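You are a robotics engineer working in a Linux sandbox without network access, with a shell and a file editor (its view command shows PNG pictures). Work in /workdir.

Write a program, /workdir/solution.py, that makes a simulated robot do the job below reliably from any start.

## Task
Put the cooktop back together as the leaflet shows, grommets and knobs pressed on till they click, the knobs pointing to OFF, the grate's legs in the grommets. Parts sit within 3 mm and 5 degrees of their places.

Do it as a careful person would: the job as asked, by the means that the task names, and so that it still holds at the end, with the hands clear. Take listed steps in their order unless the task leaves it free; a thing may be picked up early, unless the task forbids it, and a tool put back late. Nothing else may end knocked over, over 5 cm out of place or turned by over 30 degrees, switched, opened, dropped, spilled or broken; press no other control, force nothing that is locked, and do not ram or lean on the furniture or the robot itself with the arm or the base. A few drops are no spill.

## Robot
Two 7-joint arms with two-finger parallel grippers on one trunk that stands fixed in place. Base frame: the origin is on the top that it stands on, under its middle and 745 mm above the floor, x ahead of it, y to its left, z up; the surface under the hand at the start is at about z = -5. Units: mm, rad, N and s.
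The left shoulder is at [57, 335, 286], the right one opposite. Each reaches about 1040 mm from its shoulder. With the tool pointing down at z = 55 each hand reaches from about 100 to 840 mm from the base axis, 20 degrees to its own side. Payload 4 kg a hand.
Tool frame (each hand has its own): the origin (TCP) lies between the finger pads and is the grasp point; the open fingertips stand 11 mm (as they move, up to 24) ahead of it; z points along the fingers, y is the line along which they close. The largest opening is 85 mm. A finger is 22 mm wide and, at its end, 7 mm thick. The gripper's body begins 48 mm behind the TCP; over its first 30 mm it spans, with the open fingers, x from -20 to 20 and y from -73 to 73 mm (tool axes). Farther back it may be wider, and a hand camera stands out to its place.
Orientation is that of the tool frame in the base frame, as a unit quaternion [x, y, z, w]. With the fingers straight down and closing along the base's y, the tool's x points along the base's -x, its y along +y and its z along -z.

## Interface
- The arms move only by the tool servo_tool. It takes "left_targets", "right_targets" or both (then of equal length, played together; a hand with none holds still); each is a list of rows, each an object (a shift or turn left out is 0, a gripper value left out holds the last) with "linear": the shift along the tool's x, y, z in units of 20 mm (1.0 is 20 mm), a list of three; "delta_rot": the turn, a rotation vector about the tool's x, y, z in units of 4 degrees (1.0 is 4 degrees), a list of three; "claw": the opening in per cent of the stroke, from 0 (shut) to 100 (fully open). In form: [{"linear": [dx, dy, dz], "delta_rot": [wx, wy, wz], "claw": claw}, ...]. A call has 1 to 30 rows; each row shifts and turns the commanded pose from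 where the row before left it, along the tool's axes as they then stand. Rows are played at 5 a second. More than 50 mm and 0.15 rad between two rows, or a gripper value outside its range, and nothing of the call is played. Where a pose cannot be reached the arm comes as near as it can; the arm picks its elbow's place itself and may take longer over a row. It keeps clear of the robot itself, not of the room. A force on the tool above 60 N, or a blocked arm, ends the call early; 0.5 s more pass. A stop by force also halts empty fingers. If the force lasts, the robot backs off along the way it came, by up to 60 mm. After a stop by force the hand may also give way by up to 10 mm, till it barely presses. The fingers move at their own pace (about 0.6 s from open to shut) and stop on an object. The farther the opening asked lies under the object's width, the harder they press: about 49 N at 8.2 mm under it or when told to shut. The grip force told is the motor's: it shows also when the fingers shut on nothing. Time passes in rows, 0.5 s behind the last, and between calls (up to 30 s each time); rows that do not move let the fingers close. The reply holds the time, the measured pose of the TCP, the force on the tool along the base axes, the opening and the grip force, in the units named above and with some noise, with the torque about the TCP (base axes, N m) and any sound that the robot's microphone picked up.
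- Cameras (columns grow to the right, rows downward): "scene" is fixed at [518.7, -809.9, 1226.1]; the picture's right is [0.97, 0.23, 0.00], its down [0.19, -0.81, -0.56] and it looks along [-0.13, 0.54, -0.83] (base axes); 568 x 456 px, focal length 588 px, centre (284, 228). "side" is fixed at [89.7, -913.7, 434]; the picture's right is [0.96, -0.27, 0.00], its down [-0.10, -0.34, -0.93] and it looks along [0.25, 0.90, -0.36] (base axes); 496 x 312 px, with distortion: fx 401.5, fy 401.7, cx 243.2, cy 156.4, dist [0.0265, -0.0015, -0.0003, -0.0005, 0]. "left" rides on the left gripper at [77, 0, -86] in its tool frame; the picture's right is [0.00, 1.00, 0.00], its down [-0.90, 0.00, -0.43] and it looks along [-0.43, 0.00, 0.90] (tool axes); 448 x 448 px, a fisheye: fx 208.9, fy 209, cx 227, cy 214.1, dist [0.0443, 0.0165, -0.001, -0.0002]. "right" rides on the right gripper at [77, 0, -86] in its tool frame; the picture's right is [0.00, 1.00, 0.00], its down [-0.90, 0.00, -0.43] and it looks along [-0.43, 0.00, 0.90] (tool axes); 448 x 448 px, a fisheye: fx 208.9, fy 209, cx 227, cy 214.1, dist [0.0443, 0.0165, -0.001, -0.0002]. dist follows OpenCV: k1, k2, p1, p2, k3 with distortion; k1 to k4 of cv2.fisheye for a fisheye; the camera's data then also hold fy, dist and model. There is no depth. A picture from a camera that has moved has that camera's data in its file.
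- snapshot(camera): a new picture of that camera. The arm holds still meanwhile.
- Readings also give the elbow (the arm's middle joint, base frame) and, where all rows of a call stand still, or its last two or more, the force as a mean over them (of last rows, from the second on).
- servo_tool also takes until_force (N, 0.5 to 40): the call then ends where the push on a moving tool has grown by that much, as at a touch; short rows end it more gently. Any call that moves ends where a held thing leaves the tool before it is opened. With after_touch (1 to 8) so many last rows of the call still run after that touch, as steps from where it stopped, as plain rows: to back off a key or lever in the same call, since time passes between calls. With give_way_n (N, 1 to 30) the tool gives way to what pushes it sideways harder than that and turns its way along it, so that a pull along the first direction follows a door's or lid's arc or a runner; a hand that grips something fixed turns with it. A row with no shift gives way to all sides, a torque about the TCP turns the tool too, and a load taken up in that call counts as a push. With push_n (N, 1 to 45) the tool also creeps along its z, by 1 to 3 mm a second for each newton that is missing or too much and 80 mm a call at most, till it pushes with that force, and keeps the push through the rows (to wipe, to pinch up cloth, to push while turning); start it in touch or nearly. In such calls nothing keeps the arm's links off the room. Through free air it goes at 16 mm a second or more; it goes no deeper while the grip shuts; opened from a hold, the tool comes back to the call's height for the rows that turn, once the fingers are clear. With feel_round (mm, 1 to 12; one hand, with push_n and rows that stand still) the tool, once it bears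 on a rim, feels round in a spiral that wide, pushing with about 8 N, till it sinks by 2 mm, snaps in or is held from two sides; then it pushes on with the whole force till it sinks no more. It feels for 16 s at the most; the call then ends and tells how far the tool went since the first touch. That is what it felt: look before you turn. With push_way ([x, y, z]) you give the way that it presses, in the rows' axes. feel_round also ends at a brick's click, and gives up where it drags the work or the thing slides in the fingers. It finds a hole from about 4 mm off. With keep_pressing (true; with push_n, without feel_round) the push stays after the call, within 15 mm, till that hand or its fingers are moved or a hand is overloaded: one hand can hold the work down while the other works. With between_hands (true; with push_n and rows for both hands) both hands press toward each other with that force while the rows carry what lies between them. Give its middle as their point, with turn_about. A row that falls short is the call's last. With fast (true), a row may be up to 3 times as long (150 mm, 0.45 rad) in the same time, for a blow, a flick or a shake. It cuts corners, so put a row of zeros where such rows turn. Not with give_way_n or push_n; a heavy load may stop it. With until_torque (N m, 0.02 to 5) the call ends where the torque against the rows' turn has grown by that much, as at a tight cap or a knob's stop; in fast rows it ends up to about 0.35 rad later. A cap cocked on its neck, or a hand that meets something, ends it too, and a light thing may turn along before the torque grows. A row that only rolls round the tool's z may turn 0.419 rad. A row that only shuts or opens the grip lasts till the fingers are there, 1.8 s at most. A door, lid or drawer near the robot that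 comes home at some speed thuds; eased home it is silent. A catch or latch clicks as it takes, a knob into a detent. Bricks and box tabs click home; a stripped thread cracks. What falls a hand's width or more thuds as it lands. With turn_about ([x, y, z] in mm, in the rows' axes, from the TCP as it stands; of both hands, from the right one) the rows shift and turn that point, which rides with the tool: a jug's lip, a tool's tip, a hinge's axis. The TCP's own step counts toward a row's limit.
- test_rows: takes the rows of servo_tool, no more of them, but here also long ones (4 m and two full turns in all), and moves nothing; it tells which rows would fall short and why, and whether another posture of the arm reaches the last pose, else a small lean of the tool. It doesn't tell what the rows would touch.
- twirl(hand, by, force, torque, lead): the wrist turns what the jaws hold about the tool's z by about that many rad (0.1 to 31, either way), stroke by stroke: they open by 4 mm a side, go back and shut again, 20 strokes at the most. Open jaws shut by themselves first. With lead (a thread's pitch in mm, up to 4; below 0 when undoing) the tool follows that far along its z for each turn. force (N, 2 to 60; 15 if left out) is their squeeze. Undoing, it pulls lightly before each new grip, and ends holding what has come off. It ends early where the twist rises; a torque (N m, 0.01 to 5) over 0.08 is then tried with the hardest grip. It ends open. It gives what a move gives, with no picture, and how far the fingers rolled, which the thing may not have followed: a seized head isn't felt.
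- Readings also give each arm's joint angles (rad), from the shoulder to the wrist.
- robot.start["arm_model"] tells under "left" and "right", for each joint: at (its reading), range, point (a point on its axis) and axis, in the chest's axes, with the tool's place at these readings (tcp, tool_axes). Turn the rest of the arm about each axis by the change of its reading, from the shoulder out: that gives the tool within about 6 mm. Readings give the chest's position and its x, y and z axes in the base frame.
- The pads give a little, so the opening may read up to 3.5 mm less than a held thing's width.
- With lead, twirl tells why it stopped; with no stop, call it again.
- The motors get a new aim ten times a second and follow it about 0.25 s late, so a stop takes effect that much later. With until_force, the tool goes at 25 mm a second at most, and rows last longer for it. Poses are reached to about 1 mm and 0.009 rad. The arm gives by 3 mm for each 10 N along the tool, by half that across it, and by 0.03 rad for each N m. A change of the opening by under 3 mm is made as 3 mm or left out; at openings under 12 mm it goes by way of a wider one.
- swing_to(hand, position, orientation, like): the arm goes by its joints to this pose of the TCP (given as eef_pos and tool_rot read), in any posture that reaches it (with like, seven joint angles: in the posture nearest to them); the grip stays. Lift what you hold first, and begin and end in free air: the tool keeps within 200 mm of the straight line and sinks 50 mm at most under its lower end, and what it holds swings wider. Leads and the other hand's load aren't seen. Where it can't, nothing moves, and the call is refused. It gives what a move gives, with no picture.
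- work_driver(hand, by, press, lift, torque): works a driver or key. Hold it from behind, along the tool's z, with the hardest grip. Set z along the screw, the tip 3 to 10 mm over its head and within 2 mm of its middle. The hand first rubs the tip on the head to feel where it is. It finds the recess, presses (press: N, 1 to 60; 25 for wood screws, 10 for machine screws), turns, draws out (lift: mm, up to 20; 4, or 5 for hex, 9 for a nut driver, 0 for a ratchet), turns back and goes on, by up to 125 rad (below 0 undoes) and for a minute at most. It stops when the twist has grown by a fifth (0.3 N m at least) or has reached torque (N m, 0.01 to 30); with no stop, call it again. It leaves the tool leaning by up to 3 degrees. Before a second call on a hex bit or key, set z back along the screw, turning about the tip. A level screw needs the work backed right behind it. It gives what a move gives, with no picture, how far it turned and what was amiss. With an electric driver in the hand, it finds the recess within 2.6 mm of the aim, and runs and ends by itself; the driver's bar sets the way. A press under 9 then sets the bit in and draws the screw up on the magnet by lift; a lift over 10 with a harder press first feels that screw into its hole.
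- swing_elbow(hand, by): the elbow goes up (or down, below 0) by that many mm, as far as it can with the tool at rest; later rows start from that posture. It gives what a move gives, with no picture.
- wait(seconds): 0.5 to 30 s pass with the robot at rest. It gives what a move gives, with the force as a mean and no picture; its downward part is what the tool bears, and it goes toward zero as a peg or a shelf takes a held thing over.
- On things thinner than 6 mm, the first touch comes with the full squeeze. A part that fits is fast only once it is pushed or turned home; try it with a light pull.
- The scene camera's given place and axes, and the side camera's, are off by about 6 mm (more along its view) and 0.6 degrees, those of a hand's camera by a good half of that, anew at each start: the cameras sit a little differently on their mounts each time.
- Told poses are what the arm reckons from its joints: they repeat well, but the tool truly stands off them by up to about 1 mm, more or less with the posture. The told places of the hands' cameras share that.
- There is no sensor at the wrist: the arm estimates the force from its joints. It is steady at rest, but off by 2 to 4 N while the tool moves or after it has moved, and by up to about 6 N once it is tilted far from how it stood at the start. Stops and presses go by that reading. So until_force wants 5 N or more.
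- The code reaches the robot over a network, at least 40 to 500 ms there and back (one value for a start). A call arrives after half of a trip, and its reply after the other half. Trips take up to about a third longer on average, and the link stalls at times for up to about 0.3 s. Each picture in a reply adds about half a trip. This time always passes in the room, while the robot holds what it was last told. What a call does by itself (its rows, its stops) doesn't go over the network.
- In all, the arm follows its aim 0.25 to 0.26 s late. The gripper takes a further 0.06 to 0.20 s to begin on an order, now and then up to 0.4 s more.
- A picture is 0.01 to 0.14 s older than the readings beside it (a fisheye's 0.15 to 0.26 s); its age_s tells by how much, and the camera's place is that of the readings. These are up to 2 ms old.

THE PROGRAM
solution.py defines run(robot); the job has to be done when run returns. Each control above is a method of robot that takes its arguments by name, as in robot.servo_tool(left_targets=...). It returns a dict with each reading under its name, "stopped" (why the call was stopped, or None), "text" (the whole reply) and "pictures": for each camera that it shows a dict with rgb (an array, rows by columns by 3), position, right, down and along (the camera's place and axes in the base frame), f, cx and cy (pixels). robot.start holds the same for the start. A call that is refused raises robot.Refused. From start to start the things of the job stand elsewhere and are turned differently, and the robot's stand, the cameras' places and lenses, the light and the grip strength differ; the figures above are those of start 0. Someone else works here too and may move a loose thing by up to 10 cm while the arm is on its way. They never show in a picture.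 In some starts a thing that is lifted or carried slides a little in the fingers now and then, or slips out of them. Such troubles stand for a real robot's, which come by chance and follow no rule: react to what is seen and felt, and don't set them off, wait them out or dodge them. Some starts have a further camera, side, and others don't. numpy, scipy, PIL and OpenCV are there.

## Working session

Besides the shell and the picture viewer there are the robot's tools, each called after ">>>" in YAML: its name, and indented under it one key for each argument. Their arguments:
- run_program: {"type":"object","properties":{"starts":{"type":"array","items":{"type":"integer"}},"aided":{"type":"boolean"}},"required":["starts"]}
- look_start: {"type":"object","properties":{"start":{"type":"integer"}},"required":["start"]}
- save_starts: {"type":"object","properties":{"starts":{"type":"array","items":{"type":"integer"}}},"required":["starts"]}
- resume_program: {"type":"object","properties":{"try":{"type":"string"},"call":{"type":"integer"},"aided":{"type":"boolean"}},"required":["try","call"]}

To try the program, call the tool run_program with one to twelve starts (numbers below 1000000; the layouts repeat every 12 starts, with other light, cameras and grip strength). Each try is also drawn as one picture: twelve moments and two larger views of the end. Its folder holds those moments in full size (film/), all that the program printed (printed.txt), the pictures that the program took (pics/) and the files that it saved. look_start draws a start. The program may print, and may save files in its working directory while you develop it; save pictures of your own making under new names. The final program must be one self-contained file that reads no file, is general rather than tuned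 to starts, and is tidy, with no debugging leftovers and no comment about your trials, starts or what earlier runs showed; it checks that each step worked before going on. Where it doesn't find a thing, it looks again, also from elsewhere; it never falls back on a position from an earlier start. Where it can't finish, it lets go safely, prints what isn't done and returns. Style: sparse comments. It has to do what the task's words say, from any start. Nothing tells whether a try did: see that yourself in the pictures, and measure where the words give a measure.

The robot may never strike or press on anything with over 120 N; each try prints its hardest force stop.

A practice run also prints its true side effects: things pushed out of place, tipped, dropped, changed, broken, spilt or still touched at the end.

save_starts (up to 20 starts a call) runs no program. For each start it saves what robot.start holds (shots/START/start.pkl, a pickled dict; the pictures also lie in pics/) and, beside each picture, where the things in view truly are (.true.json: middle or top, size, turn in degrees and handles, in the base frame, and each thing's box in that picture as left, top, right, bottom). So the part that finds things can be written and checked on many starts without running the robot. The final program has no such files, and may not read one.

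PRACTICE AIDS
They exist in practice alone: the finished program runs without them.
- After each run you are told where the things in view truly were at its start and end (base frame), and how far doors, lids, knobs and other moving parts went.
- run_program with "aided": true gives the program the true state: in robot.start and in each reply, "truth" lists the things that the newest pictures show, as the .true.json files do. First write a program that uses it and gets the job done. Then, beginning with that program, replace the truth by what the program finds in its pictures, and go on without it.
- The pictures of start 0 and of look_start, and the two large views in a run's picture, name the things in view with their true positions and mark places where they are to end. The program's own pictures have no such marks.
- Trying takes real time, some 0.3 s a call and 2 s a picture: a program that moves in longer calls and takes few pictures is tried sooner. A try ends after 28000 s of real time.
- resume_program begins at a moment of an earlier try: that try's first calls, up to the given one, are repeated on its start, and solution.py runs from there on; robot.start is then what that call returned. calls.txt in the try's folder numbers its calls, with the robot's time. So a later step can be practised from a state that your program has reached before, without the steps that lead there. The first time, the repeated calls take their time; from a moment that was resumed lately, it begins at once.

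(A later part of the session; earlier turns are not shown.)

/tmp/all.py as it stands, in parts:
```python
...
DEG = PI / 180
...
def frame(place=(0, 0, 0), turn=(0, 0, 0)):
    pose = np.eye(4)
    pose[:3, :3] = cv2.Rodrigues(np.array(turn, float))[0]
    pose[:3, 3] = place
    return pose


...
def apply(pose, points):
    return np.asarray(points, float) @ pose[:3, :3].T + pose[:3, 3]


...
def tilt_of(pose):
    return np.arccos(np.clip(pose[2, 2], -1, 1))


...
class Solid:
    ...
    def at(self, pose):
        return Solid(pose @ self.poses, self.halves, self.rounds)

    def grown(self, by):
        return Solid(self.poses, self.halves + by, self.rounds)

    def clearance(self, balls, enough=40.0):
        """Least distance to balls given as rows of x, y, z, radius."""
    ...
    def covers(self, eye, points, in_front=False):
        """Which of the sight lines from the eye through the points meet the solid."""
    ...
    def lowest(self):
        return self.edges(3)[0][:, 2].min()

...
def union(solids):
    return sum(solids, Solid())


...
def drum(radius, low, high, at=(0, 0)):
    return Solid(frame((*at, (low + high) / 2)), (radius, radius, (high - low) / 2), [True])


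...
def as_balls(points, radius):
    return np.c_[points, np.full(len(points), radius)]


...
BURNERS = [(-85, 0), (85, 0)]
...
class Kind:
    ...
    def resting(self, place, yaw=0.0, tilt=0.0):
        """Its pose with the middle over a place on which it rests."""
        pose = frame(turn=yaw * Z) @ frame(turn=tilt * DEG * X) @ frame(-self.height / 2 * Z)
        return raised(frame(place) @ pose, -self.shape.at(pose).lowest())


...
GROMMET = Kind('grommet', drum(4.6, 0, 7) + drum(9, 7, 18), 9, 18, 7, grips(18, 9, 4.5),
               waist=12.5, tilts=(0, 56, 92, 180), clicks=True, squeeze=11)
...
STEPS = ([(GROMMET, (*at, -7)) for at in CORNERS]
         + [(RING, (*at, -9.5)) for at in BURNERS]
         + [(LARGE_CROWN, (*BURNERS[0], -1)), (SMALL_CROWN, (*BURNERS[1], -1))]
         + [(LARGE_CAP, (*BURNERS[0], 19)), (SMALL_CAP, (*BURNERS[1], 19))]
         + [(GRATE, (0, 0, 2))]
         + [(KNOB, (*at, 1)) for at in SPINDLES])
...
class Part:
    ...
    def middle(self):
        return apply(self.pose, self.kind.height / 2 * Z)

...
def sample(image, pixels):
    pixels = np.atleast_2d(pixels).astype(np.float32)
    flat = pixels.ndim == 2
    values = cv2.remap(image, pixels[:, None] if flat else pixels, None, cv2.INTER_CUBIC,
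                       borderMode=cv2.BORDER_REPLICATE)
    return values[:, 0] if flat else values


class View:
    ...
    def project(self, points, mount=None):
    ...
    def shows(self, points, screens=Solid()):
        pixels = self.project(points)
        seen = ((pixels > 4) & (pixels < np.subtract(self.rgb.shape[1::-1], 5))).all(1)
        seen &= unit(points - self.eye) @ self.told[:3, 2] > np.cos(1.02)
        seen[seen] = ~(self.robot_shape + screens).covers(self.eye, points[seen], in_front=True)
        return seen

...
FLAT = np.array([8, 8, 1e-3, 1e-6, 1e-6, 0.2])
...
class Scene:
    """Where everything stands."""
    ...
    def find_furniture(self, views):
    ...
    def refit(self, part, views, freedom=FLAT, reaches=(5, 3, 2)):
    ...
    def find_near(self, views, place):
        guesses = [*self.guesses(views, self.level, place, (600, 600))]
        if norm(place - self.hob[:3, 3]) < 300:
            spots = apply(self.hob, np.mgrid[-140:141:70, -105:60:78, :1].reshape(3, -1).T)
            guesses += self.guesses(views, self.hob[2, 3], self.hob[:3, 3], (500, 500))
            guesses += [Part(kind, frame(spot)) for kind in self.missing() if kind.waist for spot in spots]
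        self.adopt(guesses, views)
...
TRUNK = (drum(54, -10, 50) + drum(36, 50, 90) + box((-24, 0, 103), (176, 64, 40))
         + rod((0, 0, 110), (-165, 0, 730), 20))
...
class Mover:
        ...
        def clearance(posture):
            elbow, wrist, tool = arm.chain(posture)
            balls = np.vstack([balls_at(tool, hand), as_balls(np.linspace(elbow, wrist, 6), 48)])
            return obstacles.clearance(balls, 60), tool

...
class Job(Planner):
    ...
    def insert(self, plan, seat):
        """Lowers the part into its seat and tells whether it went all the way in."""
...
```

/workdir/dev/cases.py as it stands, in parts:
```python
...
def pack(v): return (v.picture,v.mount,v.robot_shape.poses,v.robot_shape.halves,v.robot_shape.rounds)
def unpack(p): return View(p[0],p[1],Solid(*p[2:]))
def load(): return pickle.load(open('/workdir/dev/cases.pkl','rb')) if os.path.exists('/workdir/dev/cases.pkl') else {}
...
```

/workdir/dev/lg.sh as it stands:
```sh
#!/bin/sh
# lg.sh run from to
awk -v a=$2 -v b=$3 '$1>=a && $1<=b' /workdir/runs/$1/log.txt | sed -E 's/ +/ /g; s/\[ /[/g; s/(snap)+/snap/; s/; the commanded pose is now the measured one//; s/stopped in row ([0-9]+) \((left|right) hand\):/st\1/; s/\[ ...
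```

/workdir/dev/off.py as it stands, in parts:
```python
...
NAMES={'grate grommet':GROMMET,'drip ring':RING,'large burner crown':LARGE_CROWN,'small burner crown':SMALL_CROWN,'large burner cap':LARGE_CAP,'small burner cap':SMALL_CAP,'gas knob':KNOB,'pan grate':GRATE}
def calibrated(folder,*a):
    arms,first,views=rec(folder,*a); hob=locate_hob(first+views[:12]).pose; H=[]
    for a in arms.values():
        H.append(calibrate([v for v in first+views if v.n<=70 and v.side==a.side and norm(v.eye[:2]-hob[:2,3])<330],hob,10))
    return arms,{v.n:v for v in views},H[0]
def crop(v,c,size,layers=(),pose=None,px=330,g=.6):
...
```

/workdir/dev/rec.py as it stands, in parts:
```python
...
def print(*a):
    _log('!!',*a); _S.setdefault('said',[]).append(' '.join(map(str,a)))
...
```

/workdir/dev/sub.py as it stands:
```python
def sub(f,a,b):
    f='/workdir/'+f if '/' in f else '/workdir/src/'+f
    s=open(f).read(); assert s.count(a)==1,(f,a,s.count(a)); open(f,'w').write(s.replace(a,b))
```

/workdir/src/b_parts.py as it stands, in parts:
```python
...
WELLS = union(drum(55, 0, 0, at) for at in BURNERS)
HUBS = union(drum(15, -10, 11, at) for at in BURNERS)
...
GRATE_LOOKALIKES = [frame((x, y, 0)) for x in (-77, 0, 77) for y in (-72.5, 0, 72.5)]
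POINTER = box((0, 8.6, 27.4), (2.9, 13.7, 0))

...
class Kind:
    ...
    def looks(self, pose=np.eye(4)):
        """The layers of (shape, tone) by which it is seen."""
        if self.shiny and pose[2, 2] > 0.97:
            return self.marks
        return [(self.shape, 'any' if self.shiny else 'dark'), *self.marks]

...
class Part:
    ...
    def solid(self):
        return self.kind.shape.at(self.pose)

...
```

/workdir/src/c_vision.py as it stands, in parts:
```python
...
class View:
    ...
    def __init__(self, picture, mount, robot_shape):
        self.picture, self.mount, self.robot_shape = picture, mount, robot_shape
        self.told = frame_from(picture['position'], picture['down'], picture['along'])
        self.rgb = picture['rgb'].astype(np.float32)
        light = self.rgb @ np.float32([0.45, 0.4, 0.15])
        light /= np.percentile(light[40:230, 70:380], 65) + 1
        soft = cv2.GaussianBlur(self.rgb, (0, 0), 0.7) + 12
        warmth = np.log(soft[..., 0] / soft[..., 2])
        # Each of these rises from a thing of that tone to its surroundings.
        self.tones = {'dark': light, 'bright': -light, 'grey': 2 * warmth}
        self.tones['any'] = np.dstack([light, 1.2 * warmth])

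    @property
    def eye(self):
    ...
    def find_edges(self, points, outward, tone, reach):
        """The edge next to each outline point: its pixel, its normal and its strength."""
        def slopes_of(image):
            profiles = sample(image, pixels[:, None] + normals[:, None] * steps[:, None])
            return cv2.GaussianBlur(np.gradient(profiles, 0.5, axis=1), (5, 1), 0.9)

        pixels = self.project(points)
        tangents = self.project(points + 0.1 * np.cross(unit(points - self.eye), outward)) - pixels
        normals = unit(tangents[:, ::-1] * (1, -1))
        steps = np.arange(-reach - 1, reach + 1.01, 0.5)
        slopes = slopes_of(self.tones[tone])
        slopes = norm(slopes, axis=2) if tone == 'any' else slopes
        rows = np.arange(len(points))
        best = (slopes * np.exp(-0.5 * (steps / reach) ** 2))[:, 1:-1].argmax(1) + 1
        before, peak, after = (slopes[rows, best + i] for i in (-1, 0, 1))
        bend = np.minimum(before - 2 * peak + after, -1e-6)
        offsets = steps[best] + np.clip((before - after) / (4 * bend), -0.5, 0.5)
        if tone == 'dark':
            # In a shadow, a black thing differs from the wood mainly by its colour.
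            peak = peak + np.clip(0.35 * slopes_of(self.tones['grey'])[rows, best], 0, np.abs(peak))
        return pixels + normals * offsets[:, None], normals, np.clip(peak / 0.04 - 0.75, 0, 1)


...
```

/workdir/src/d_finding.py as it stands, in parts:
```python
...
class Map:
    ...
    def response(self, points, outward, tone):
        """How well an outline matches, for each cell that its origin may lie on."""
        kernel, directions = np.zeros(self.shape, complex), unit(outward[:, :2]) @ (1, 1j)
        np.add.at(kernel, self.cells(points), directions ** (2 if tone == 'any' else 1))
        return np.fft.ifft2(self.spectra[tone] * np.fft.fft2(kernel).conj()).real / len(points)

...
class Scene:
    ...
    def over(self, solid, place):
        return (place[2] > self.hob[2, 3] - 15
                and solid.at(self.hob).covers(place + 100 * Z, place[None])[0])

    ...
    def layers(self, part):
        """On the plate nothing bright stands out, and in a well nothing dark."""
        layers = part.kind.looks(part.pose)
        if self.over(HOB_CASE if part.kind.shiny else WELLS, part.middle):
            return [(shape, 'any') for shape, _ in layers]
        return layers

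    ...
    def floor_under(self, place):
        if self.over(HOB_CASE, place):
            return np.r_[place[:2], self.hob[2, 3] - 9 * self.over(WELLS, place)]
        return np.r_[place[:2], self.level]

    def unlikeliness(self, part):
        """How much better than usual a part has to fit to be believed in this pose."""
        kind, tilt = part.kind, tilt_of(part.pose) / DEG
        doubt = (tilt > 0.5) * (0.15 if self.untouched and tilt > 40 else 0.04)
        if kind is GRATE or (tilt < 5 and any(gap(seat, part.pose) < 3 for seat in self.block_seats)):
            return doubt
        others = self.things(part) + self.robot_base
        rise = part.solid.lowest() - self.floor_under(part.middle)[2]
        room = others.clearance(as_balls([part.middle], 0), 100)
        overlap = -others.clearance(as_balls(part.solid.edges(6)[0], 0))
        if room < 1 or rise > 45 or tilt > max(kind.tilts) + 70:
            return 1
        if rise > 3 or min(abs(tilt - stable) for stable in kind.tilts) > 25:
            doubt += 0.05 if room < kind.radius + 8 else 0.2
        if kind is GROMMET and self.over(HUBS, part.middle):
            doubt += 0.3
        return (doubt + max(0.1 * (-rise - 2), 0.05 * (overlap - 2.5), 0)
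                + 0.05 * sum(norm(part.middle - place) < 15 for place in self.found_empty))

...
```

```bash
cd /workdir; dev/lg.sh 025_start78 225 440 200 | grep -v "Looking from else" | head -70; sed -n '228,243p;318,324p;380,390p' runs/025_start78/calls.txt | cut -c1-260
```

```text
 227 461 mounted fit 0.90/1.00 [-0.2 -0.7 -0. ] [-0. 0. 1.4] true[0.2 0.1 1.1] tilt 0/0
 231 471 pressed w 0.0 g 36.5 F[-6. -7.5 24.7] snap h 1.3 true[-0.8 0.1 0.1] tilt 0/0
 232 472 ===== grommet [45.3 270.4 2.8] right yaw 65 lean -30 -> yaw -167 lean 58 open 34 cost 11.1 
 233 482 recover w 34.1 g 0.1 F[0.3 -0.7 -0.9] snap place=[410.5 107.2 81. ]
 235 499 !! Setback with the grommet: the right arm found no free way.
 235 499 ===== grommet [45.3 270.4 2.8] right yaw -85 lean 45 -> yaw -163 lean -35 open 34 cost 9.0 
 239 521 recover w 34.1 g 0.1 F[1. -1. 0.3] snap place=[157.3 253.2 150.1]
 240 522 !! Setback with the grommet: the right arm refused a swing: it found no way there; nothing moved.
 240 522 ===== grommet [45.3 270.4 2.8] right yaw 80 lean -15 -> yaw -170 lean 21 open 34 cost 9.6 
 241 533 recover w 34.1 g 0.1 F[1.1 -0.9 0.4] snap place=[157.5 253.2 149.9]
 242 564 !! Setback with the grommet: the right arm found no free way.
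 242 564 ===== grommet [45.3 270.4 2.8] right yaw 80 lean -30 -> yaw -170 lean 6 open 34 cost 9.8 
 247 583 confirm fit 0.52/1.00 [-0.4 -1.6 0. ] [0. -0. -9.4] true[-0.9 2.1 -1.8] tilt 94/102
 250 588 confirm fit 0.61/0.94 [-1.1 -0.1 0. ] [0. 0. 8.7] true[0.1 2.3 -1.8] tilt 94/102
 253 593 gripped w 10.8 g 1.5 F[0.8 -1.7 2.8] snap true[-4.4 1.5 5.6] tilt 83/102
 253 593 recover w 10.8 g 1.5 F[0.8 -1.7 2.8] snap place=[37.3 255.1 21.2]
 282 647 candidate grommet [42.6 274.1 1.6] tilt 95 0.75 TAKEN
 282 647 !! Setback with the grommet: the fingers did not close on it.
 282 647 ===== grommet [293.1 134.4 -0.2] left yaw -104 lean -45 -> yaw -173 lean 29 open 34 cost 11.7 SLANT
 287 663 confirm fit 0.00/0.00  [0. 0. 0.] true[2.9 0.6 1.2] tilt 0/52
 290 668 confirm fit 0.00/0.00  [0. 0. 0.] true[2.9 0.6 1.2] tilt 0/52
 293 675 gripped w 13.7 g 10.9 F[5.5 3.2 0.2] true[0.9 3.1 -2.8] tilt 0/52
 297 680 held w 13.7 g 11.1 F[3.2 0.2 -1.6] true[-0.2 2.6 -2.4] tilt 0/52
 301 693 down w 13.7 g 10.3 F[0.4 -1. 1.3] true[0.6 2.4 -2.8] tilt 74/56
 319 721 candidate grommet [377.3 -263.5 1. ] tilt 94 0.90 TAKEN
 319 721 ===== grommet [42.6 274.1 1.6] right yaw 85 lean -30 -> yaw -154 lean -2 open 34 cost 12.8 
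 322 736 recover w 34.1 g 0.0 F[-0.1 -0.8 -0.6] snap place=[359.6 -14.7 148.4]
 323 737 !! Setback with the grommet: the right arm refused a swing: it found no way there; nothing moved.
 323 737 ===== grommet [377.3 -263.5 1. ] left yaw -173 lean 34 -> yaw 132 lean -60 open 34 cost 5.9 
 331 754 confirm fit 0.91/1.00 [-0.2 -0.1 0. ] [0. -0. 1.] true[-0.1 0.6 0. ] tilt 94/94
 334 759 confirm fit 0.89/1.00 [-0.2 0.2 0. ] [0. -0. -0.8] true[0.1 0.3 0. ] tilt 94/94
 337 765 gripped w 13.7 g 8.6 F[0. -0.6 2.7] true[-0.1 -0.5 0.5] tilt 94/94
 341 769 held w 13.7 g 8.3 F[-1. -1. -0.1] true[0.2 0.5 1.1] tilt 94/94
 347 779 held w 13.7 g 8.4 F[3.1 0.7 2.8] true[-0.4 -0. 0.4] tilt 1/0
 347 779 hob 0.81/0.51 [0.4, 0.35, -0.0] 0.14
 352 786 touch w 16.4 g 24.7 F[2.6 -1. 1.9] st12 h 2.6 true[-0.8 -0.5 0.3] tilt 1/0
 357 792 mounted fit 0.68/1.00 [-1. 2.1 -0. ] [-0. -0. 0.2] true[-0.1 -0.5 1.1] tilt 0/0
 369 808 hob 0.96/1.00 [0.05, -0.11, 0.08] 0.04
 369 808 mounted fit 0.88/1.00 [-0.7 0.1 0. ] [-0. 0. 1.6] true[-0.2 -0.2 1.1] tilt 0/0
 373 825 pressed w 0.0 g 37.5 F[2.7 4.1 23.6] snap h 1.0 true[-0.2 -0.2 0.1] tilt 0/0
 374 827 ===== grommet [42.6 274.1 1.6] right yaw 85 lean -30 -> yaw -179 lean -47 open 34 cost 14.8 
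 382 855 recover w 34.1 g 0.1 F[0.3 -0.2 0.4] snap place=[355.3 28.7 140.3]
 383 856 !! Setback with the grommet: the right arm refused a swing: it found no way there; nothing moved.
 383 856 ===== grommet [42.6 274.1 1.6] right yaw 85 lean -30 -> yaw -31 lean -2 open 34 cost 14.2 
 385 868 recover w 34.1 g 0.0 F[0.3 -0.2 0.5] snap place=[355.3 28.6 140.4]
 386 870 !! Setback with the grommet: the right arm refused a swing: it found no way there; nothing moved.
 386 870 ===== grommet [42.6 274.1 1.6] right yaw 85 lean -30 -> yaw -31 lean -2 open 34 cost 14.2 
 388 881 recover w 34.1 g 0.0 F[0.3 -0.2 0.5] snap place=[355.3 28.6 140.4]
 389 882 !! Setback with the grommet: the right arm refused a swing: it found no way there; nothing moved.
 389 882 ===== grommet [42.6 274.1 1.6] right yaw 85 lean -30 -> yaw -31 lean -2 open 34 cost 15.3 
 391 894 recover w 34.1 g 0.1 F[0.3 -0.4 0.4] snap place=[355.3 28.6 140.4]
 392 895 !! Setback with the grommet: the right arm refused a swing: it found no way there; nothing moved.
 392 895 ===== grommet [42.6 274.1 1.6] right yaw 85 lean -30 -> yaw -31 lean -2 open 34 cost 17.0 
 394 907 recover w 34.1 g 0.1 F[0.3 -0.2 0.4] snap place=[355.3 28.6 140.4]
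 395 909 !! Setback with the grommet: the right arm refused a swing: it found no way there; nothing moved.
 395 909 ===== grommet [42.6 274.1 1.6] right yaw 85 lean -30 -> yaw -31 lean -2 open 34 cost 18.7 
 397 922 recover w 34.1 g 0.0 F[0.3 -0.3 0.5] snap place=[355.3 28.6 140.4]
 398 923 !! Setback with the grommet: the right arm refused a swing: it found no way there; nothing moved.
 398 923 ===== grommet [42.6 274.1 1.6] right yaw 85 lean -30 -> yaw -31 lean -2 open 34 cost 20.4 
 400 936 recover w 34.1 g 0.1 F[0.2 -0.3 0.6] snap place=[355.3 28.6 140.4]
 401 937 !! Setback with the grommet: the right arm refused a swing: it found no way there; nothing moved.
 401 937 ===== grommet [42.6 274.1 1.6] right yaw 85 lean -30 -> yaw -31 lean -2 open 34 cost 22.1 
 403 948 recover w 34.1 g 0.1 F[0.4 -0.3 0.4] snap place=[355.3 28.6 140.4]
 404 950 !! Setback with the grommet: the right arm refused a swing: it found no way there; nothing moved.
 404 950 ===== grommet [42.6 274.1 1.6] right yaw 85 lean -30 -> yaw -31 lean -2 open 34 cost 23.8 
 406 962 recover w 34.1 g 0.1 F[0.3 -0.4 0.4] snap place=[355.3 28.6 140.4]
 407 964 !! Setback with the grommet: the right arm refused a swing: it found no way there; nothing moved.
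 407 964 ===== grommet [42.6 274.1 1.6] right yaw 85 lean -30 -> yaw -31 lean -2 open 34 cost 25.5 
 409 975 recover w 34.1 g 0.0 F[0.4 -0.3 0.4] snap place=[355.3 28.6 140.4]
 410 977 !! Setback with the grommet: the right arm refused a swing: it found no way there; nothing moved.
228 460.9 s wait
229 461.1 s snapshot
230 462.4 s servo_tool
231 463.6 s swing_to
232 468.1 s servo_tool
233 470.8 s servo_tool
234 472.3 s servo_tool
235 482.3 s servo_tool
236 497.2 s wait
237 498.8 s servo_tool
238 508.8 s servo_tool
239 518.3 s swing_to
240 521.0 s swing_to
241 522.4 s wait
242 532.8 s servo_tool
243 564.0 s wait
318 719.9 s swing_to
319 721.1 s wait
320 721.3 s snapshot
321 732.8 s servo_tool
322 735.6 s swing_to
323 737.0 s wait
324 738.4 s servo_tool
380 852.0 s swing_to
381 855.0 s swing_to
382 856.4 s wait
383 868.0 s servo_tool
384 869.5 s wait
385 880.6 s servo_tool
386 882.1 s wait
387 893.7 s servo_tool
388 895.1 s wait
389 907.1 s servo_tool
390 908.6 s wait
```

View /workdir/runs/025_start78/film.png

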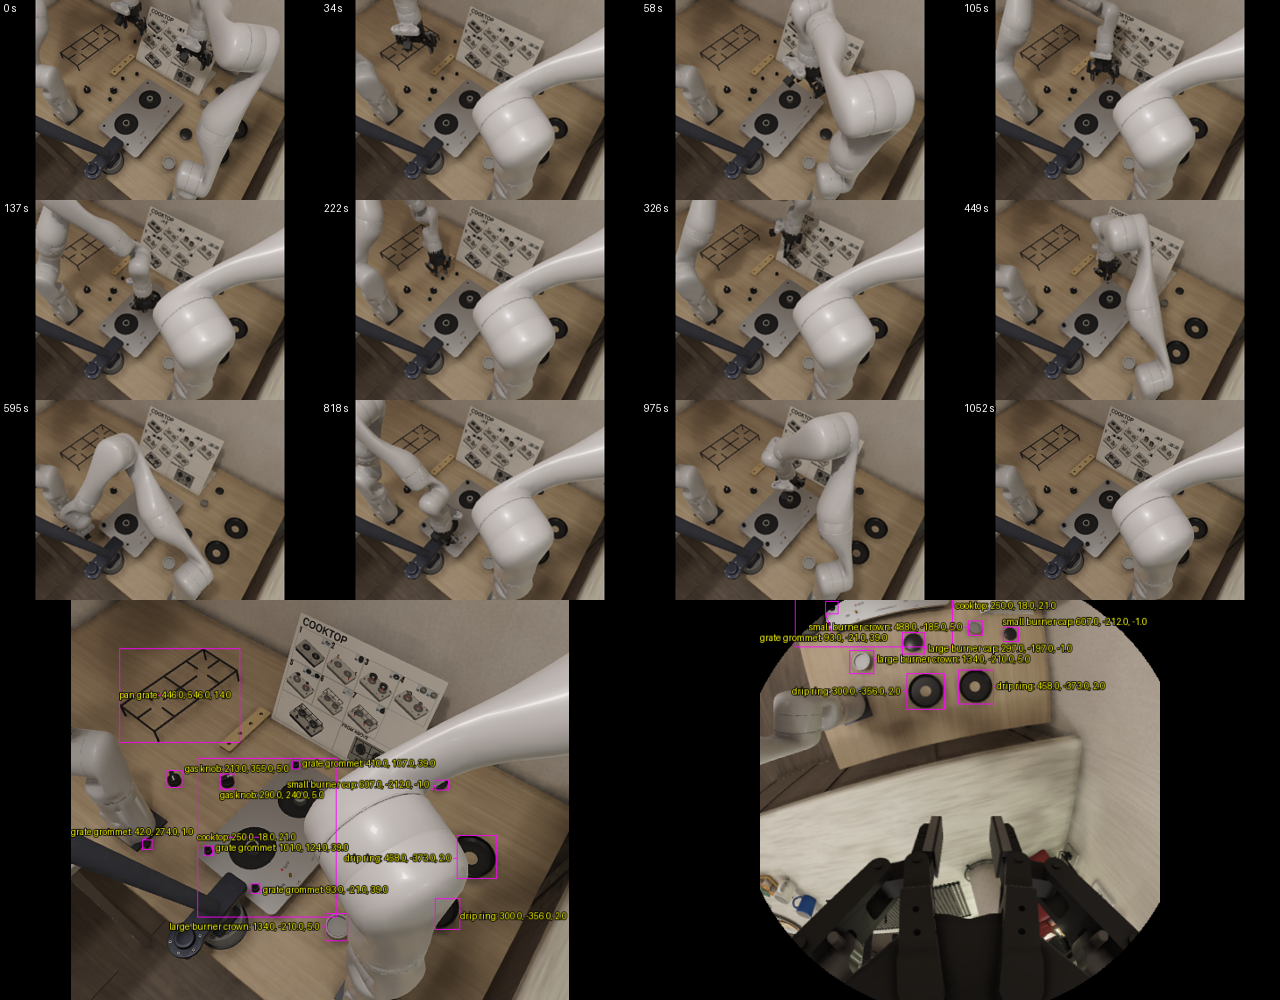

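```bash
cd /workdir; dev/lg.sh 025_start79 73 1600 170 | grep -v "Looking from else" | grep -vE "confirm|held|hob " | head -120
```

```text
 83 183 gripped w 13.6 g 12.8 F[1.4 4.1 1.9] true[1.8 0.8 1.8] tilt 1/0
 104 219 candidate grommet [380. 534.6 1.6] tilt 89 0.89 TAKEN
 104 219 RIM [-181.9 33.8 -45. ] [421.3 343.1 2. ] true[86.7 89.9 0. ] tilt 0/0
 104 219 ===== grommet [258.8 521.3 2. ] left yaw 120 lean -0 -> yaw 84 lean -0 open 34 cost 0.5 
 114 233 gripped w 14.0 g 13.0 F[1.4 -0.5 -0.2] true[0.2 -0.1 0.3] tilt 0/0
 123 246 touch w 16.8 g 24.5 F[1.1 1.4 0.5] st13 h 1.7 true[0.2 0.1 0.6] tilt 0/0
 128 251 mounted fit 0.96/1.00 [0.4 0.2 -0. ] [0. 0. 0.8] true[0.2 -0.1 1. ] tilt 0/0
 132 260 pressed w 0.0 g 30.9 F[-4.9 1.8 26. ] snap h 1.5 true[0.2 -0.1 0. ] tilt 0/0
 133 262 ===== grommet [507.3 433.1 2. ] left yaw 90 lean -0 -> yaw 54 lean -0 open 34 cost 0.6 
 143 275 gripped w 14.4 g 14.1 F[1.4 1. 1.5] snap true[-0.1 0.6 0.1] tilt 0/0
 153 289 touch w 17.6 g 27.4 F[0.4 1.2 1.5] st13 h 1.1 true[-0.3 -0.2 0.2] tilt 0/0
 158 294 mounted fit 0.95/1.00 [0.4 0.5 -0. ] [0. -0. 0.8] true[0.7 -0. 1. ] tilt 0/0
 162 303 pressed w 0.0 g 30.9 F[-3.6 8.2 24.8] snap h 1.3 true[0.7 -0. 0. ] tilt 0/0
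 163 304 ===== grommet [493.8 214.7 2. ] left yaw 0 lean 0 -> yaw 99 lean -0 open 34 cost 0.9 
 173 321 gripped w 13.6 g 11.2 F[0.7 0.9 0.3] snap true[0.3 0.4 0.1] tilt 0/0
 179 329 >> swing_to None INJECTED
 179 329 recover w 11.2 g 0.1 F[1. 1.1 -0.8] snap INJECTED place=[371.1 292.1 95. ]
 263 512 candidate grommet [392.1 279.3 38.5] tilt 160 0.47 
 263 512 candidate grommet [329.3 -53.3 3.2] tilt 17 0.46 
 288 592 candidate grommet [286.2 -13.7 42.6] tilt 74 0.49 
 303 640 !! Setback with the grommet: the left arm stopped on its way: INJECTED.
 303 640 ===== grommet [380. 534.6 1.6] right yaw -132 lean 59 -> yaw 39 lean -30 open 34 cost 4.1 
 317 683 gripped w 14.0 g 13.1 F[1. 0.9 1.3] true[0.9 0.1 0.5] tilt 90/89
 322 690 >> swing_to None INJECTED
 322 690 recover w 11.6 g 0.1 F[-2. 2.5 1.7] INJECTED place=[351.2 523.8 83.4]
 341 720 candidate grommet [351.5 507.7 1.9] tilt 90 0.88 TAKEN
 366 757 candidate grommet [316.5 -17.8 41.2] tilt 64 0.49 
 412 850 candidate grommet [515.2 -123.4 1.8] tilt 56 0.49 
 452 965 !! Setback with the grommet: the right arm stopped on its way: INJECTED.
 452 965 ===== grommet [351.5 507.7 1.9] left yaw -102 lean -30 -> yaw 114 lean 60 open 34 cost 5.4 
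 463 998 gripped w 14.0 g 15.4 F[1.4 3.2 3.4] snap true[0.2 -0.4 1.1] tilt 90/90
 468 1002 recover w 14.0 g 15.5 F[0.5 3.7 -0.1] snap place=[354.2 523. 78. ]
 471 1009 down w 14.0 g 15.1 F[1.4 1.8 5.7] snap true[-0.3 -0.2 1.1] tilt 90/90
 485 1026 candidate grommet [351.6 507.1 1.6] tilt 88 0.87 TAKEN
 510 1067 candidate grommet [315.9 -17.5 41.3] tilt 65 0.51 
 510 1067 candidate grommet [324.7 -43.2 4.2] tilt 105 0.46 
 556 1168 candidate grommet [419. -80.4 1.8] tilt 85 0.70 TAKEN
 568 1206 !! Setback with the grommet: the left arm refused a swing: it found no way there; nothing moved.
 568 1206 ===== grommet [351.6 507.1 1.6] left yaw -101 lean -28 -> yaw 9 lean 60 open 34 cost 5.8 
 580 1232 gripped w 14.0 g 14.2 F[2.3 3.3 4.1] snap true[-0. -0.3 0.3] tilt 90/88
 593 1252 touch w 17.6 g 27.0 F[1.6 0.9 3.9] st10 h 3.2 true[0. -0.3 0.3] tilt 3/0
 598 1257 mounted fit 0.82/1.00 [-0.7 -0.1 -0. ] [-0. 0. 1.5] true[-0.8 0. 1. ] tilt 0/0
 604 1271 pressed w 0.0 g 30.8 F[-3.6 -0.1 25.3] snap h 1.4 true[0.2 0. -0. ] tilt 0/0
 605 1273 ===== grommet [419. -80.4 1.8] left yaw -171 lean -0 -> yaw -136 lean -21 open 34 cost 6.0 
 622 1308 recover w 34.0 g 0.1 F[1.5 1.5 0.7] snap place=[404. -84.5 184.6]
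 742 1589 !! Setback with the grommet: it did not lie as expected.
 799 1708 candidate grommet [515.7 -119.3 4.8] tilt 37 0.47 
 839 1813 candidate grommet [387.6 212.1 37.9] tilt 57 0.46 
 839 1813 !! Setback with the grommet: none was found.
 852 1846 candidate grommet [326.5 -55.8 2. ] tilt 180 0.56 
 852 1846 candidate grommet [317.2 -16.3 44.4] tilt 143 0.46 
 896 1940 candidate grommet [346.4 -17.6 48.7] tilt 154 0.56 
 896 1940 candidate grommet [329.2 -52.3 2.2] tilt 92 0.51 
 935 2038 ===== grommet [326.5 -55.8 2. ] left yaw -165 lean -0 -> yaw -120 lean 0 open 34 cost 4.0 
 951 2089 recover w 34.0 g 0.1 F[0.3 1.1 -1.1] snap place=[388.1 -119.6 163.7]
 964 2105 candidate grommet [367.6 68.7 61.9] tilt 132 0.53 
1032 2252 candidate grommet [414.7 -67.5 3.5] tilt 33 0.51 
1071 2362 !! Setback with the grommet: it did not lie as expected.
1071 2362 ===== grommet [367.6 68.7 61.9] right yaw 153 lean 70 -> yaw 114 lean -60 open 34 cost 8.0 
1093 2420 recover w 34.4 g 0.0 F[-1.1 -0.2 0.3] place=[442. 113.4 223.8]
1132 2515 candidate grommet [317.5 -18.6 40.5] tilt 137 0.72 TAKEN
1132 2515 !! Setback with the grommet: it did not lie as expected.
1132 2515 ===== grommet [317.5 -18.6 40.5] right yaw -68 lean 77 -> yaw 114 lean -60 open 34 cost 6.2 
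1211 2696 candidate grommet [414. -66.7 2.2] tilt 92 0.55 
1235 2778 candidate grommet [414.1 255.5 40.4] tilt 51 0.49 
1248 2815 recover w 34.4 g 0.0 F[-0.1 1.1 0.3] place=[301.7 -462.8 540.3]
1249 2832 !! Setback with the grommet: a grommet was no longer in its place.
1249 2832 ===== grommet [414. -66.7 2.2] left yaw 29 lean -0 -> yaw -28 lean 15 open 34 cost 6.0 
1266 2864 recover w 34.0 g 0.1 F[0.7 -2. -2.1] snap place=[520.4 -16.6 145.9]
1304 2948 candidate grommet [324.8 -50.2 2.2] tilt 92 0.45 
1349 3040 candidate grommet [346.5 -17.7 48.1] tilt 150 0.57 
1349 3040 candidate grommet [332.2 -54.2 8.2] tilt 148 0.53 
1349 3040 candidate grommet [408.5 -67. 0.1] tilt 62 0.52 
1387 3147 !! Setback with the grommet: it did not lie as expected.
1387 3147 ===== grommet [346.5 -17.7 48.1] left yaw 45 lean -30 -> yaw -62 lean 64 open 34 cost 3.9 
1461 3327 candidate grommet [415.7 -70.5 0.5] tilt 53 0.53 
1486 3393 candidate grommet [284.5 -13.4 43.2] tilt 78 0.46 
1501 3434 recover w 34.0 g 0.1 F[-0.1 -0.5 0.7] snap place=[393.5 465.1 194.7]
1502 3449 !! Setback with the grommet: a grommet was no longer in its place.
1502 3449 ===== grommet [415.7 -70.5 0.5] left yaw -164 lean -0 -> yaw -15 lean -1 open 34 cost 6.0 
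1518 3479 gripped w 18.8 g 28.7 F[2.1 1.3 3.7] snap true[23.2 -71.2 -38.2] tilt 0/53
1526 3494 down w 15.3 g 20.2 F[1.8 0.7 0.8] snap st17 true[-96.7 -153.4 -22.4] tilt 0/56
```

View /workdir/runs/025_start79/film.png

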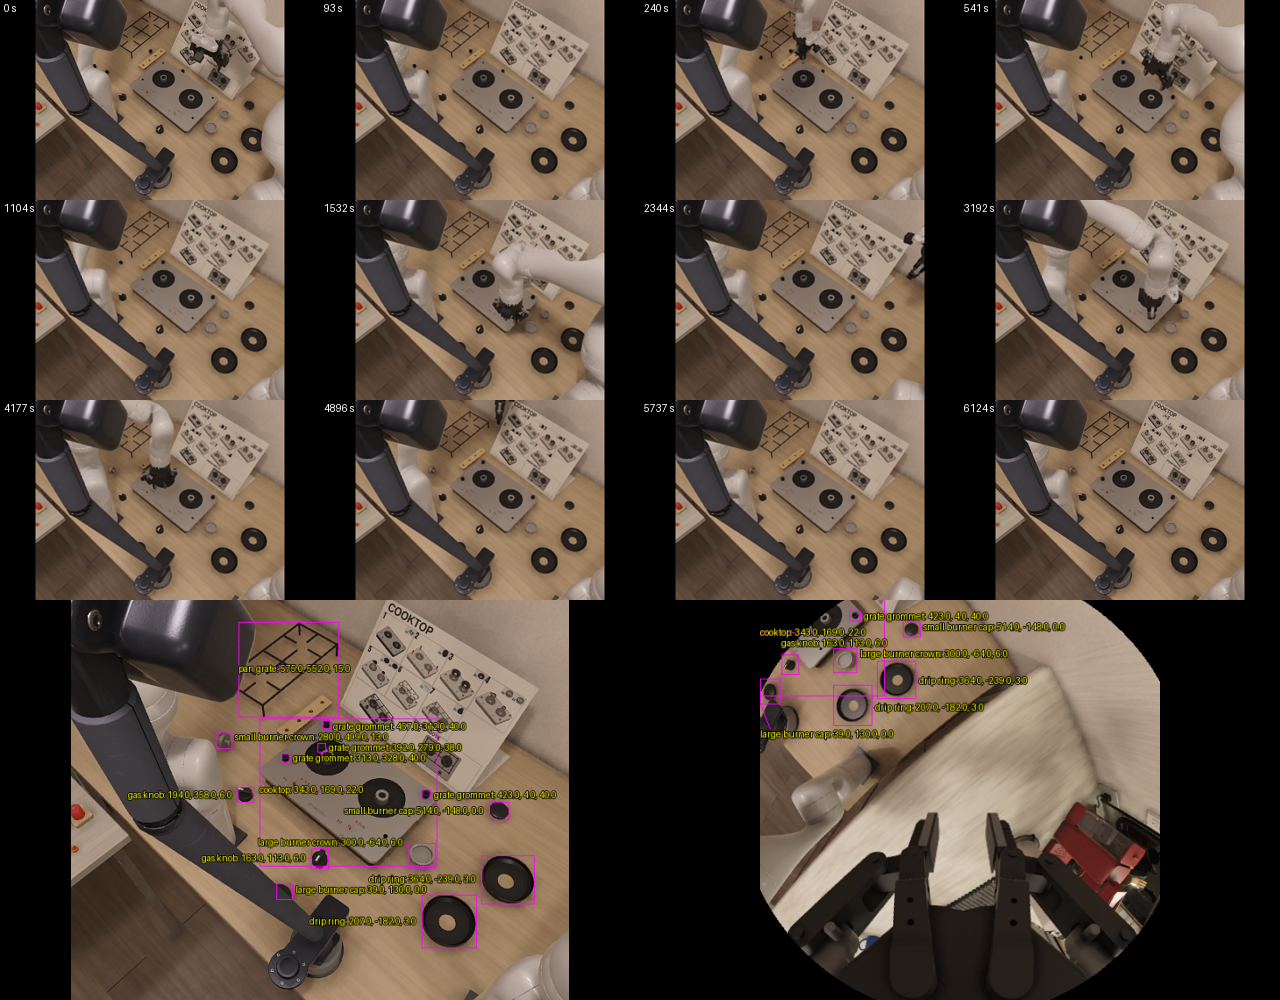

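```bash
cd /workdir/dev; ls -la ../runs/025_start79/rec.pkl; cat > t6.py <<'EOF'
from off import *
import off,os
from cases import pack,unpack
if not os.path.exists('/tmp/c79.pkl'):
    arms,V,hob=calibrated('025_start79',lambda n:n<75 or 178<n<460 or 540<n<560 or 1120<n<1135);pickle.dump(({n:(pack(v),v.truth) for n,v in V.items()},hob),open('/tmp/c79.pkl','wb'));V=0
P,hob=pickle.load(open('/tmp/c79.pkl','rb'));V={n:unpack(p[0]) for n,p in P.items()}
c=np.array([392.,279,38])
if __name__=='__main__':
    print([t for n,p in P.items() if 180<n<200 for t in p[1] if 'grommet' in t['name'] and norm(c-t['centre'])<9][:1])
    vs=[(n,v) for n,v in V.items() if n>179 and v.shows(c[None])[0] and norm(v.eye-c)<330][:12]
    print([(n,round(norm(v.eye-c))) for n,v in vs])
    ims=[crop(v,c,110,px=300,g=.5) for n,v in vs]
    cv2.imwrite('/workdir/view/w79.png',np.vstack([np.hstack(ims[i:i+4]) for i in (0,4,8)])[...,::-1])
EOF
python t6.py
```

```text
-rw-r--r-- 1 agent agent 473240933 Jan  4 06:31 ../runs/025_start79/rec.pkl
[{'name': 'grate grommet', 'centre': [392.0, 279.0, 38.0], 'size': [18.0, 18.0, 18.0], 'yaw': 61.0, 'tilt': 0, 'foot_top_z': [29.0, 47.0]}]
[(185, 243), (188, 251), (192, 240), (195, 233), (198, 239), (201, 239), (204, 296), (207, 295), (210, 246), (213, 298), (216, 285), (219, 231)]
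```

View /workdir/view/w79.png

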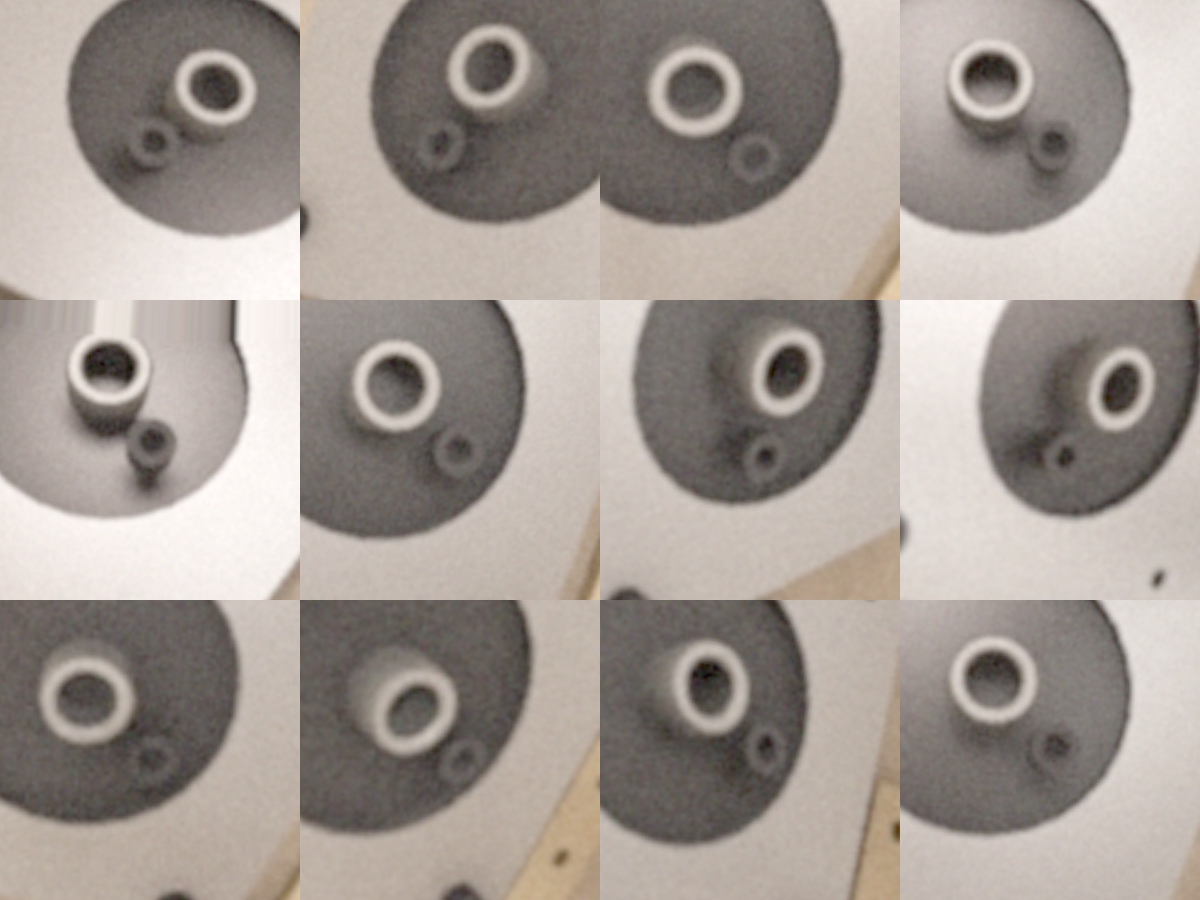

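```bash
cd /workdir/dev; cat > t7.py <<'EOF'
from off import *
import off,os
from cases import pack,unpack
def setup(tag,done):
    P,hob=pickle.load(open(f'/tmp/c{tag}.pkl','rb'));V={n:unpack(p[0]) for n,p in P.items()}
    sc=Scene(TRUNK+union(drum(56,-10,300,(57,y)) for y in(335,-335)));sc.hob=hob;sc.untouched=False;first=[v for n,v in V.items() if n<75];sc.find_furniture(first)
    sc.mounted=[Part(k,hob@frame(p)) for k,p in STEPS[:done]];G=[]
    for u in [t for n,p in P.items() if n<40 for t in p[1] if t['name'] in NAMES]:
        k=NAMES[u['name']]
        if all(norm(p.middle-u['centre'])>9 for p in sc.loose+G): (G if k is GROMMET else sc.loose).append(Part(k,k.resting((*u['centre'][:2],sc.level),u['yaw']*DEG)))
    sc.first_views=first;sc.first_parts=[(p,p.middle) for p in sc.loose+G]
    return sc,V,first,list(sc.loose)
S={}
TRUE={66:(439,-65,0),79:(392,279,38)}
def one(job):
    tag,n=job
    if tag not in S: S.clear();S[tag]=setup(tag,{66:3,79:2}[tag])
    sc,V,first,base=S[tag]
    vs=[V[k] for k in sorted(V) if k<=n][-4:];sc.loose=list(base);sc.candidates.clear();c=[]
    if tag==79: sc.loose.append(Part(GROMMET,frame((380,534,-7))))
    def note(w,**k):
        p=k['part']
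        if k['score']>.42 or norm(p.middle-TRUE[tag])<6: c.append(('*' if norm(p.middle-TRUE[tag])<6 else '')+f"{k['score']:.2f} {p.middle.round()} t{tilt_of(p.pose)/DEG:.0f} b{sc.refit(p,first,FLAT,(2,)).score:.2f}")
    off.note=note
    sc.find_near(vs,np.r_[np.mean([v.eye for v in vs],0)[:2],sc.level])
    return f'{tag}/{n} '+' | '.join(c[:4])
if __name__=='__main__':
    from multiprocessing import Pool
    J=[(66,n) for n in (321,333,387,500,607,652,802,886)]+[(79,n) for n in (195,207,219,263,288,366,412,556,1132)]
    J=[j for j in J if not sys.argv[1:] or str(j[1]) in sys.argv[1:]]
    for x in Pool(2).map(one,J,1): print(x)
EOF
time python t7.py
```

```text
multiprocessing.pool.RemoteTraceback: 
"""
Traceback (most recent call last):
  File "/workdir/dev/t7.py", line 17, in one
    if tag not in S: S.clear();S[tag]=setup(tag,{66:3,79:2}[tag])
                                      ~~~~~^^^^^^^^^^^^^^^^^^^^^^
  File "/workdir/dev/t7.py", line 6, in setup
    sc=Scene(TRUNK+union(drum(56,-10,300,(57,y)) for y in(335,-335)));sc.hob=hob;sc.untouched=False;first=[v for n,v in V.items() if n<75];sc.find_furniture(first)
                                                                                                                                           ~~~~~~~~~~~~~~~~~^^^^^^^
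  File "/tmp/all.py", line 772, in find_furniture
    note('furniture', corner=corners[0], leaflet=leaflet, block=block)  # dev
    ~~~~^^^^^^^^^^^^^^^^^^^^^^^^^^^^^^^^^^^^^^^^^^^^^^^^^^^^^^^^^^^^^^
  File "/workdir/dev/t7.py", line 22, in note
    p=k['part']
      ~^^^^^^^^
KeyError: 'part'
"""

The above exception was the direct cause of the following exception:

Traceback (most recent call last):
  File "/workdir/dev/t7.py", line 31, in <module>
    for x in Pool(2).map(one,J,1): print(x)
             ~~~~~~~~~~~^^^^^^^^^
KeyError: 'part'

real	1m48.267s
user	3m30.371s
sys	0m3.230s
```

```bash
cd /workdir/dev; sed -i "s/^        p=k\['part'\]/        if w!='candidate': return\n        p=k['part']/" t7.py; time python t7.py
```

```text
66/321 *0.66 [439. -65.   0.] t90 b0.31 | *0.66 [439. -65.   0.] t90 b0.00 | 0.53 [ 164. -214.   -0.] t89 b0.42
66/333 *0.70 [439. -65.   0.] t90 b0.33 | 0.43 [181.  34.  51.] t0 b0.19
66/387 0.52 [ 160. -187.    8.] t64 b0.39 | 0.45 [ 159. -190.    5.] t67 b0.44
66/500 *0.67 [439. -65.   1.] t87 b0.30 | 0.53 [ 327. -188.    0.] t92 b0.34
66/607 0.53 [328.  23.  62.] t142 b0.14
66/652 0.58 [538. 286.  -1.] t88 b0.44
66/802 0.60 [ 159. -183.   15.] t149 b0.42 | 0.60 [ 159. -183.   15.] t149 b0.43 | *0.29 [443. -67.   0.] t56 b0.26
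66/886 0.51 [ 154. -192.   -2.] t96 b0.57 | 0.51 [ 158. -198.   -1.] t79 b0.57 | 0.51 [ 158. -198.   -1.] t79 b0.57 | 0.42 [ 22. 289.   0.] t56 b0.68
79/195 
79/207 *0.31 [394. 281.  41.] t159 b0.11
79/219 0.45 [408. -64.   2.] t92 b0.49 | 0.42 [324. -47.   2.] t92 b0.53
79/263 *0.46 [392. 280.  38.] t164 b0.08
79/288 0.49 [286. -14.  43.] t75 b0.24
79/366 0.50 [316. -18.  41.] t63 b0.43
79/412 0.49 [ 515. -124.    2.] t56 b0.30 | *0.35 [393. 278.  40.] t57 b0.09
79/556 0.69 [419. -81.   2.] t85 b0.35 | *0.44 [394. 279.  41.] t156 b0.10
79/1132 0.72 [318. -16.  43.] t137 b0.38
real	3m19.393s
user	6m21.827s
sys	0m1.639s
```

```bash
cd /workdir; cat > /tmp/e.py <<'EOF'
import sys; sys.path.insert(0,'/workdir/dev')
from sub import sub
sub('c_vision.py','''        self.tones['any'] = np.dstack([light, 1.2 * warmth])
''','''        self.tones['any'] = np.dstack([light, 1.2 * warmth])
        self.tones['faint'] = np.dstack([5 * cv2.GaussianBlur(light, (0, 0), 0.7), 0 * warmth])
''')
sub('c_vision.py',"if tone == 'any' else slopes","if slopes.ndim == 3 else slopes")
sub('d_finding.py','''        kernel, directions = np.zeros''','''        tone = 'any' if tone == 'faint' else tone
        kernel, directions = np.zeros''')
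sub('d_finding.py','''        layers = part.kind.looks(part.pose)
''','''        layers = part.kind.looks(part.pose)
        if part.kind is GROMMET and self.over(WELLS, part.middle):
            return [(GROMMET.shape, 'faint'), (GROMMET_BORE, 'faint')]
''')
sub('b_parts.py','''POINTER = box''','''GROMMET_BORE = drum(4, 18, 18)
POINTER = box''')
sub('d_finding.py','''        rise = part.solid.lowest() - self.floor_under(part.middle)[2]
''','''        foot = np.r_[part.middle[:2], part.solid.lowest()]
        rise = foot[2] - self.floor_under(part.middle)[2]
''')
sub('d_finding.py','''        if kind is GROMMET and self.over(HUBS, part.middle):
            doubt += 0.3
        return (doubt + max(0.1 * (-rise - 2), 0.05 * (overlap - 2.5), 0)
''','''        if kind is GROMMET:
            floats = rise > 3 and others.clearance(as_balls([foot], 0)) > 5
            doubt += 0.3 * (floats or self.over(HUBS, part.middle))
            # The shadow under a crown looks much like a grommet.
            doubt += 0.2 * any(other.kind.shiny and norm(other.middle - part.middle) < other.kind.radius + 9
                               for other in self.loose)
        return (doubt + max(0.1 * (-rise - 2), 0.05 * (overlap - 2.5), 0)
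''')
EOF
python /tmp/e.py; cd dev; time python t7.py
```

```text
66/321 *0.66 [439. -65.   0.] t90 b0.31 | *0.66 [439. -65.   0.] t90 b0.00 | 0.46 [356.  31.  39.] t74 b0.17
66/333 *0.70 [439. -65.   0.] t90 b0.33 | 0.45 [180.  34.  51.] t0 b0.29 | 0.43 [177.  28.  36.] t0 b0.28
66/387 
66/500 *0.67 [439. -65.   1.] t87 b0.30 | 0.53 [ 327. -188.    0.] t92 b0.34
66/607 0.51 [328.  23.  63.] t143 b0.19
66/652 0.58 [538. 286.  -1.] t88 b0.44
66/802 *0.29 [443. -67.   0.] t56 b0.26
66/886 0.42 [ 22. 289.   0.] t56 b0.68
79/195 0.47 [388. 275.  44.] t114 b0.30
79/207 0.46 [396. 279.  43.] t138 b0.27
79/219 
79/263 *0.52 [392. 279.  38.] t158 b0.28 | 0.46 [367. 207.  39.] t102 b0.42
79/288 0.50 [382. 273.  38.] t40 b0.30 | 0.47 [354. 291.  39.] t73 b0.38 | 0.43 [318.  57.  40.] t90 b0.37
79/366 0.42 [314.  66.  36.] t91 b0.42
79/412 *0.54 [392. 279.  38.] t161 b0.31 | 0.49 [ 515. -124.    2.] t56 b0.30 | 0.46 [402.  93.  40.] t65 b0.33 | 0.43 [368. 126.  40.] t100 b0.39
79/556 *0.60 [393. 279.  39.] t156 b0.28 | 0.49 [419. -81.   2.] t85 b0.35 | 0.47 [402.  91.  42.] t117 b0.26 | 0.44 [351. 126.  39.] t107 b0.34
79/1132 0.43 [392. 274.  42.] t134 b0.33
real	3m59.207s
user	7m32.272s
sys	0m2.320s
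```

```bash
cd /workdir/dev; cat > t8.py <<'EOF'
from t7 import *
sc,V,first,base=setup(79,2)
ims=[]
def wellmap(vs,h):
    g=np.mgrid[-150:150,-60:60,:1].T[0].astype(float)+h*Z;pts=apply(sc.hob,g);st=[]
    for v in vs:
        L=np.log(cv2.GaussianBlur(sample(v.tones['dark'],v.project(pts)),(0,0),1)+.03)
        ok=v.shows(pts.reshape(-1,3)).reshape(L.shape)&~HUBS.at(sc.hob).grown(2).covers(v.eye,pts.reshape(-1,3)).reshape(L.shape)&union(drum(52,0,0,a) for a in BURNERS).at(sc.hob).covers(v.eye,pts.reshape(-1,3)).reshape(L.shape)
        w=ok.astype(np.float32);b=lambda s:cv2.GaussianBlur(L*w,(0,0),s)/(cv2.GaussianBlur(w,(0,0),s)+1e-6)
        st.append(np.where(ok,b(4)-b(14),np.nan))
    return np.nan_to_num(np.nanmean(st,0))
import warnings;warnings.simplefilter('ignore')
for n in (50,65,195,207,219,263,288,366,412,556):
    vs=[V[k] for k in sorted(V) if k<=n][-4:];m=wellmap(vs,-3);r=np.hypot(np.abs(np.mgrid[-150:150,-60:60][0].T)-85,np.mgrid[-150:150,-60:60][1].T);mm=np.where((r>23)&(r<46),m,0)
    i,j=np.unravel_index(mm.argmin(),m.shape);print(n,round(mm.min(),3),round(mm[:,150:].min(),3),apply(sc.hob,(j-150,i-60,0))-(392,279,38))
    ims.append(np.clip(128+m*500,0,255).astype(np.uint8))
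cv2.imwrite('/workdir/view/w79b.png',cv2.resize(np.hstack([np.vstack(ims[:5]),np.vstack(ims[5:])]),None,fx=1.3,fy=1.3))
EOF
python t8.py
```

```text
50 -0.16 -0.16 [ -13.64 -186.42   -0.23]
65 -0.132 -0.132 [ -15.3  -183.21   -0.23]
195 -0.259 -0.259 [ -54.57 -238.24   -0.23]
207 -0.344 -0.277 [ 4.99  0.67 -0.23]
219 -0.211 -0.147 [-2.07 -8.61 -0.23]
263 -0.358 -0.116 [ 4.55 -3.31 -0.23]
288 -0.371 -0.056 [-3.4  -2.43 -0.23]
366 -0.232 -0.131 [-3.06 -8.5  -0.23]
412 -0.375 -0.143 [ 5.55 -3.42 -0.23]
556 -0.371 -0.121 [ 5.65 -2.42 -0.23]
```

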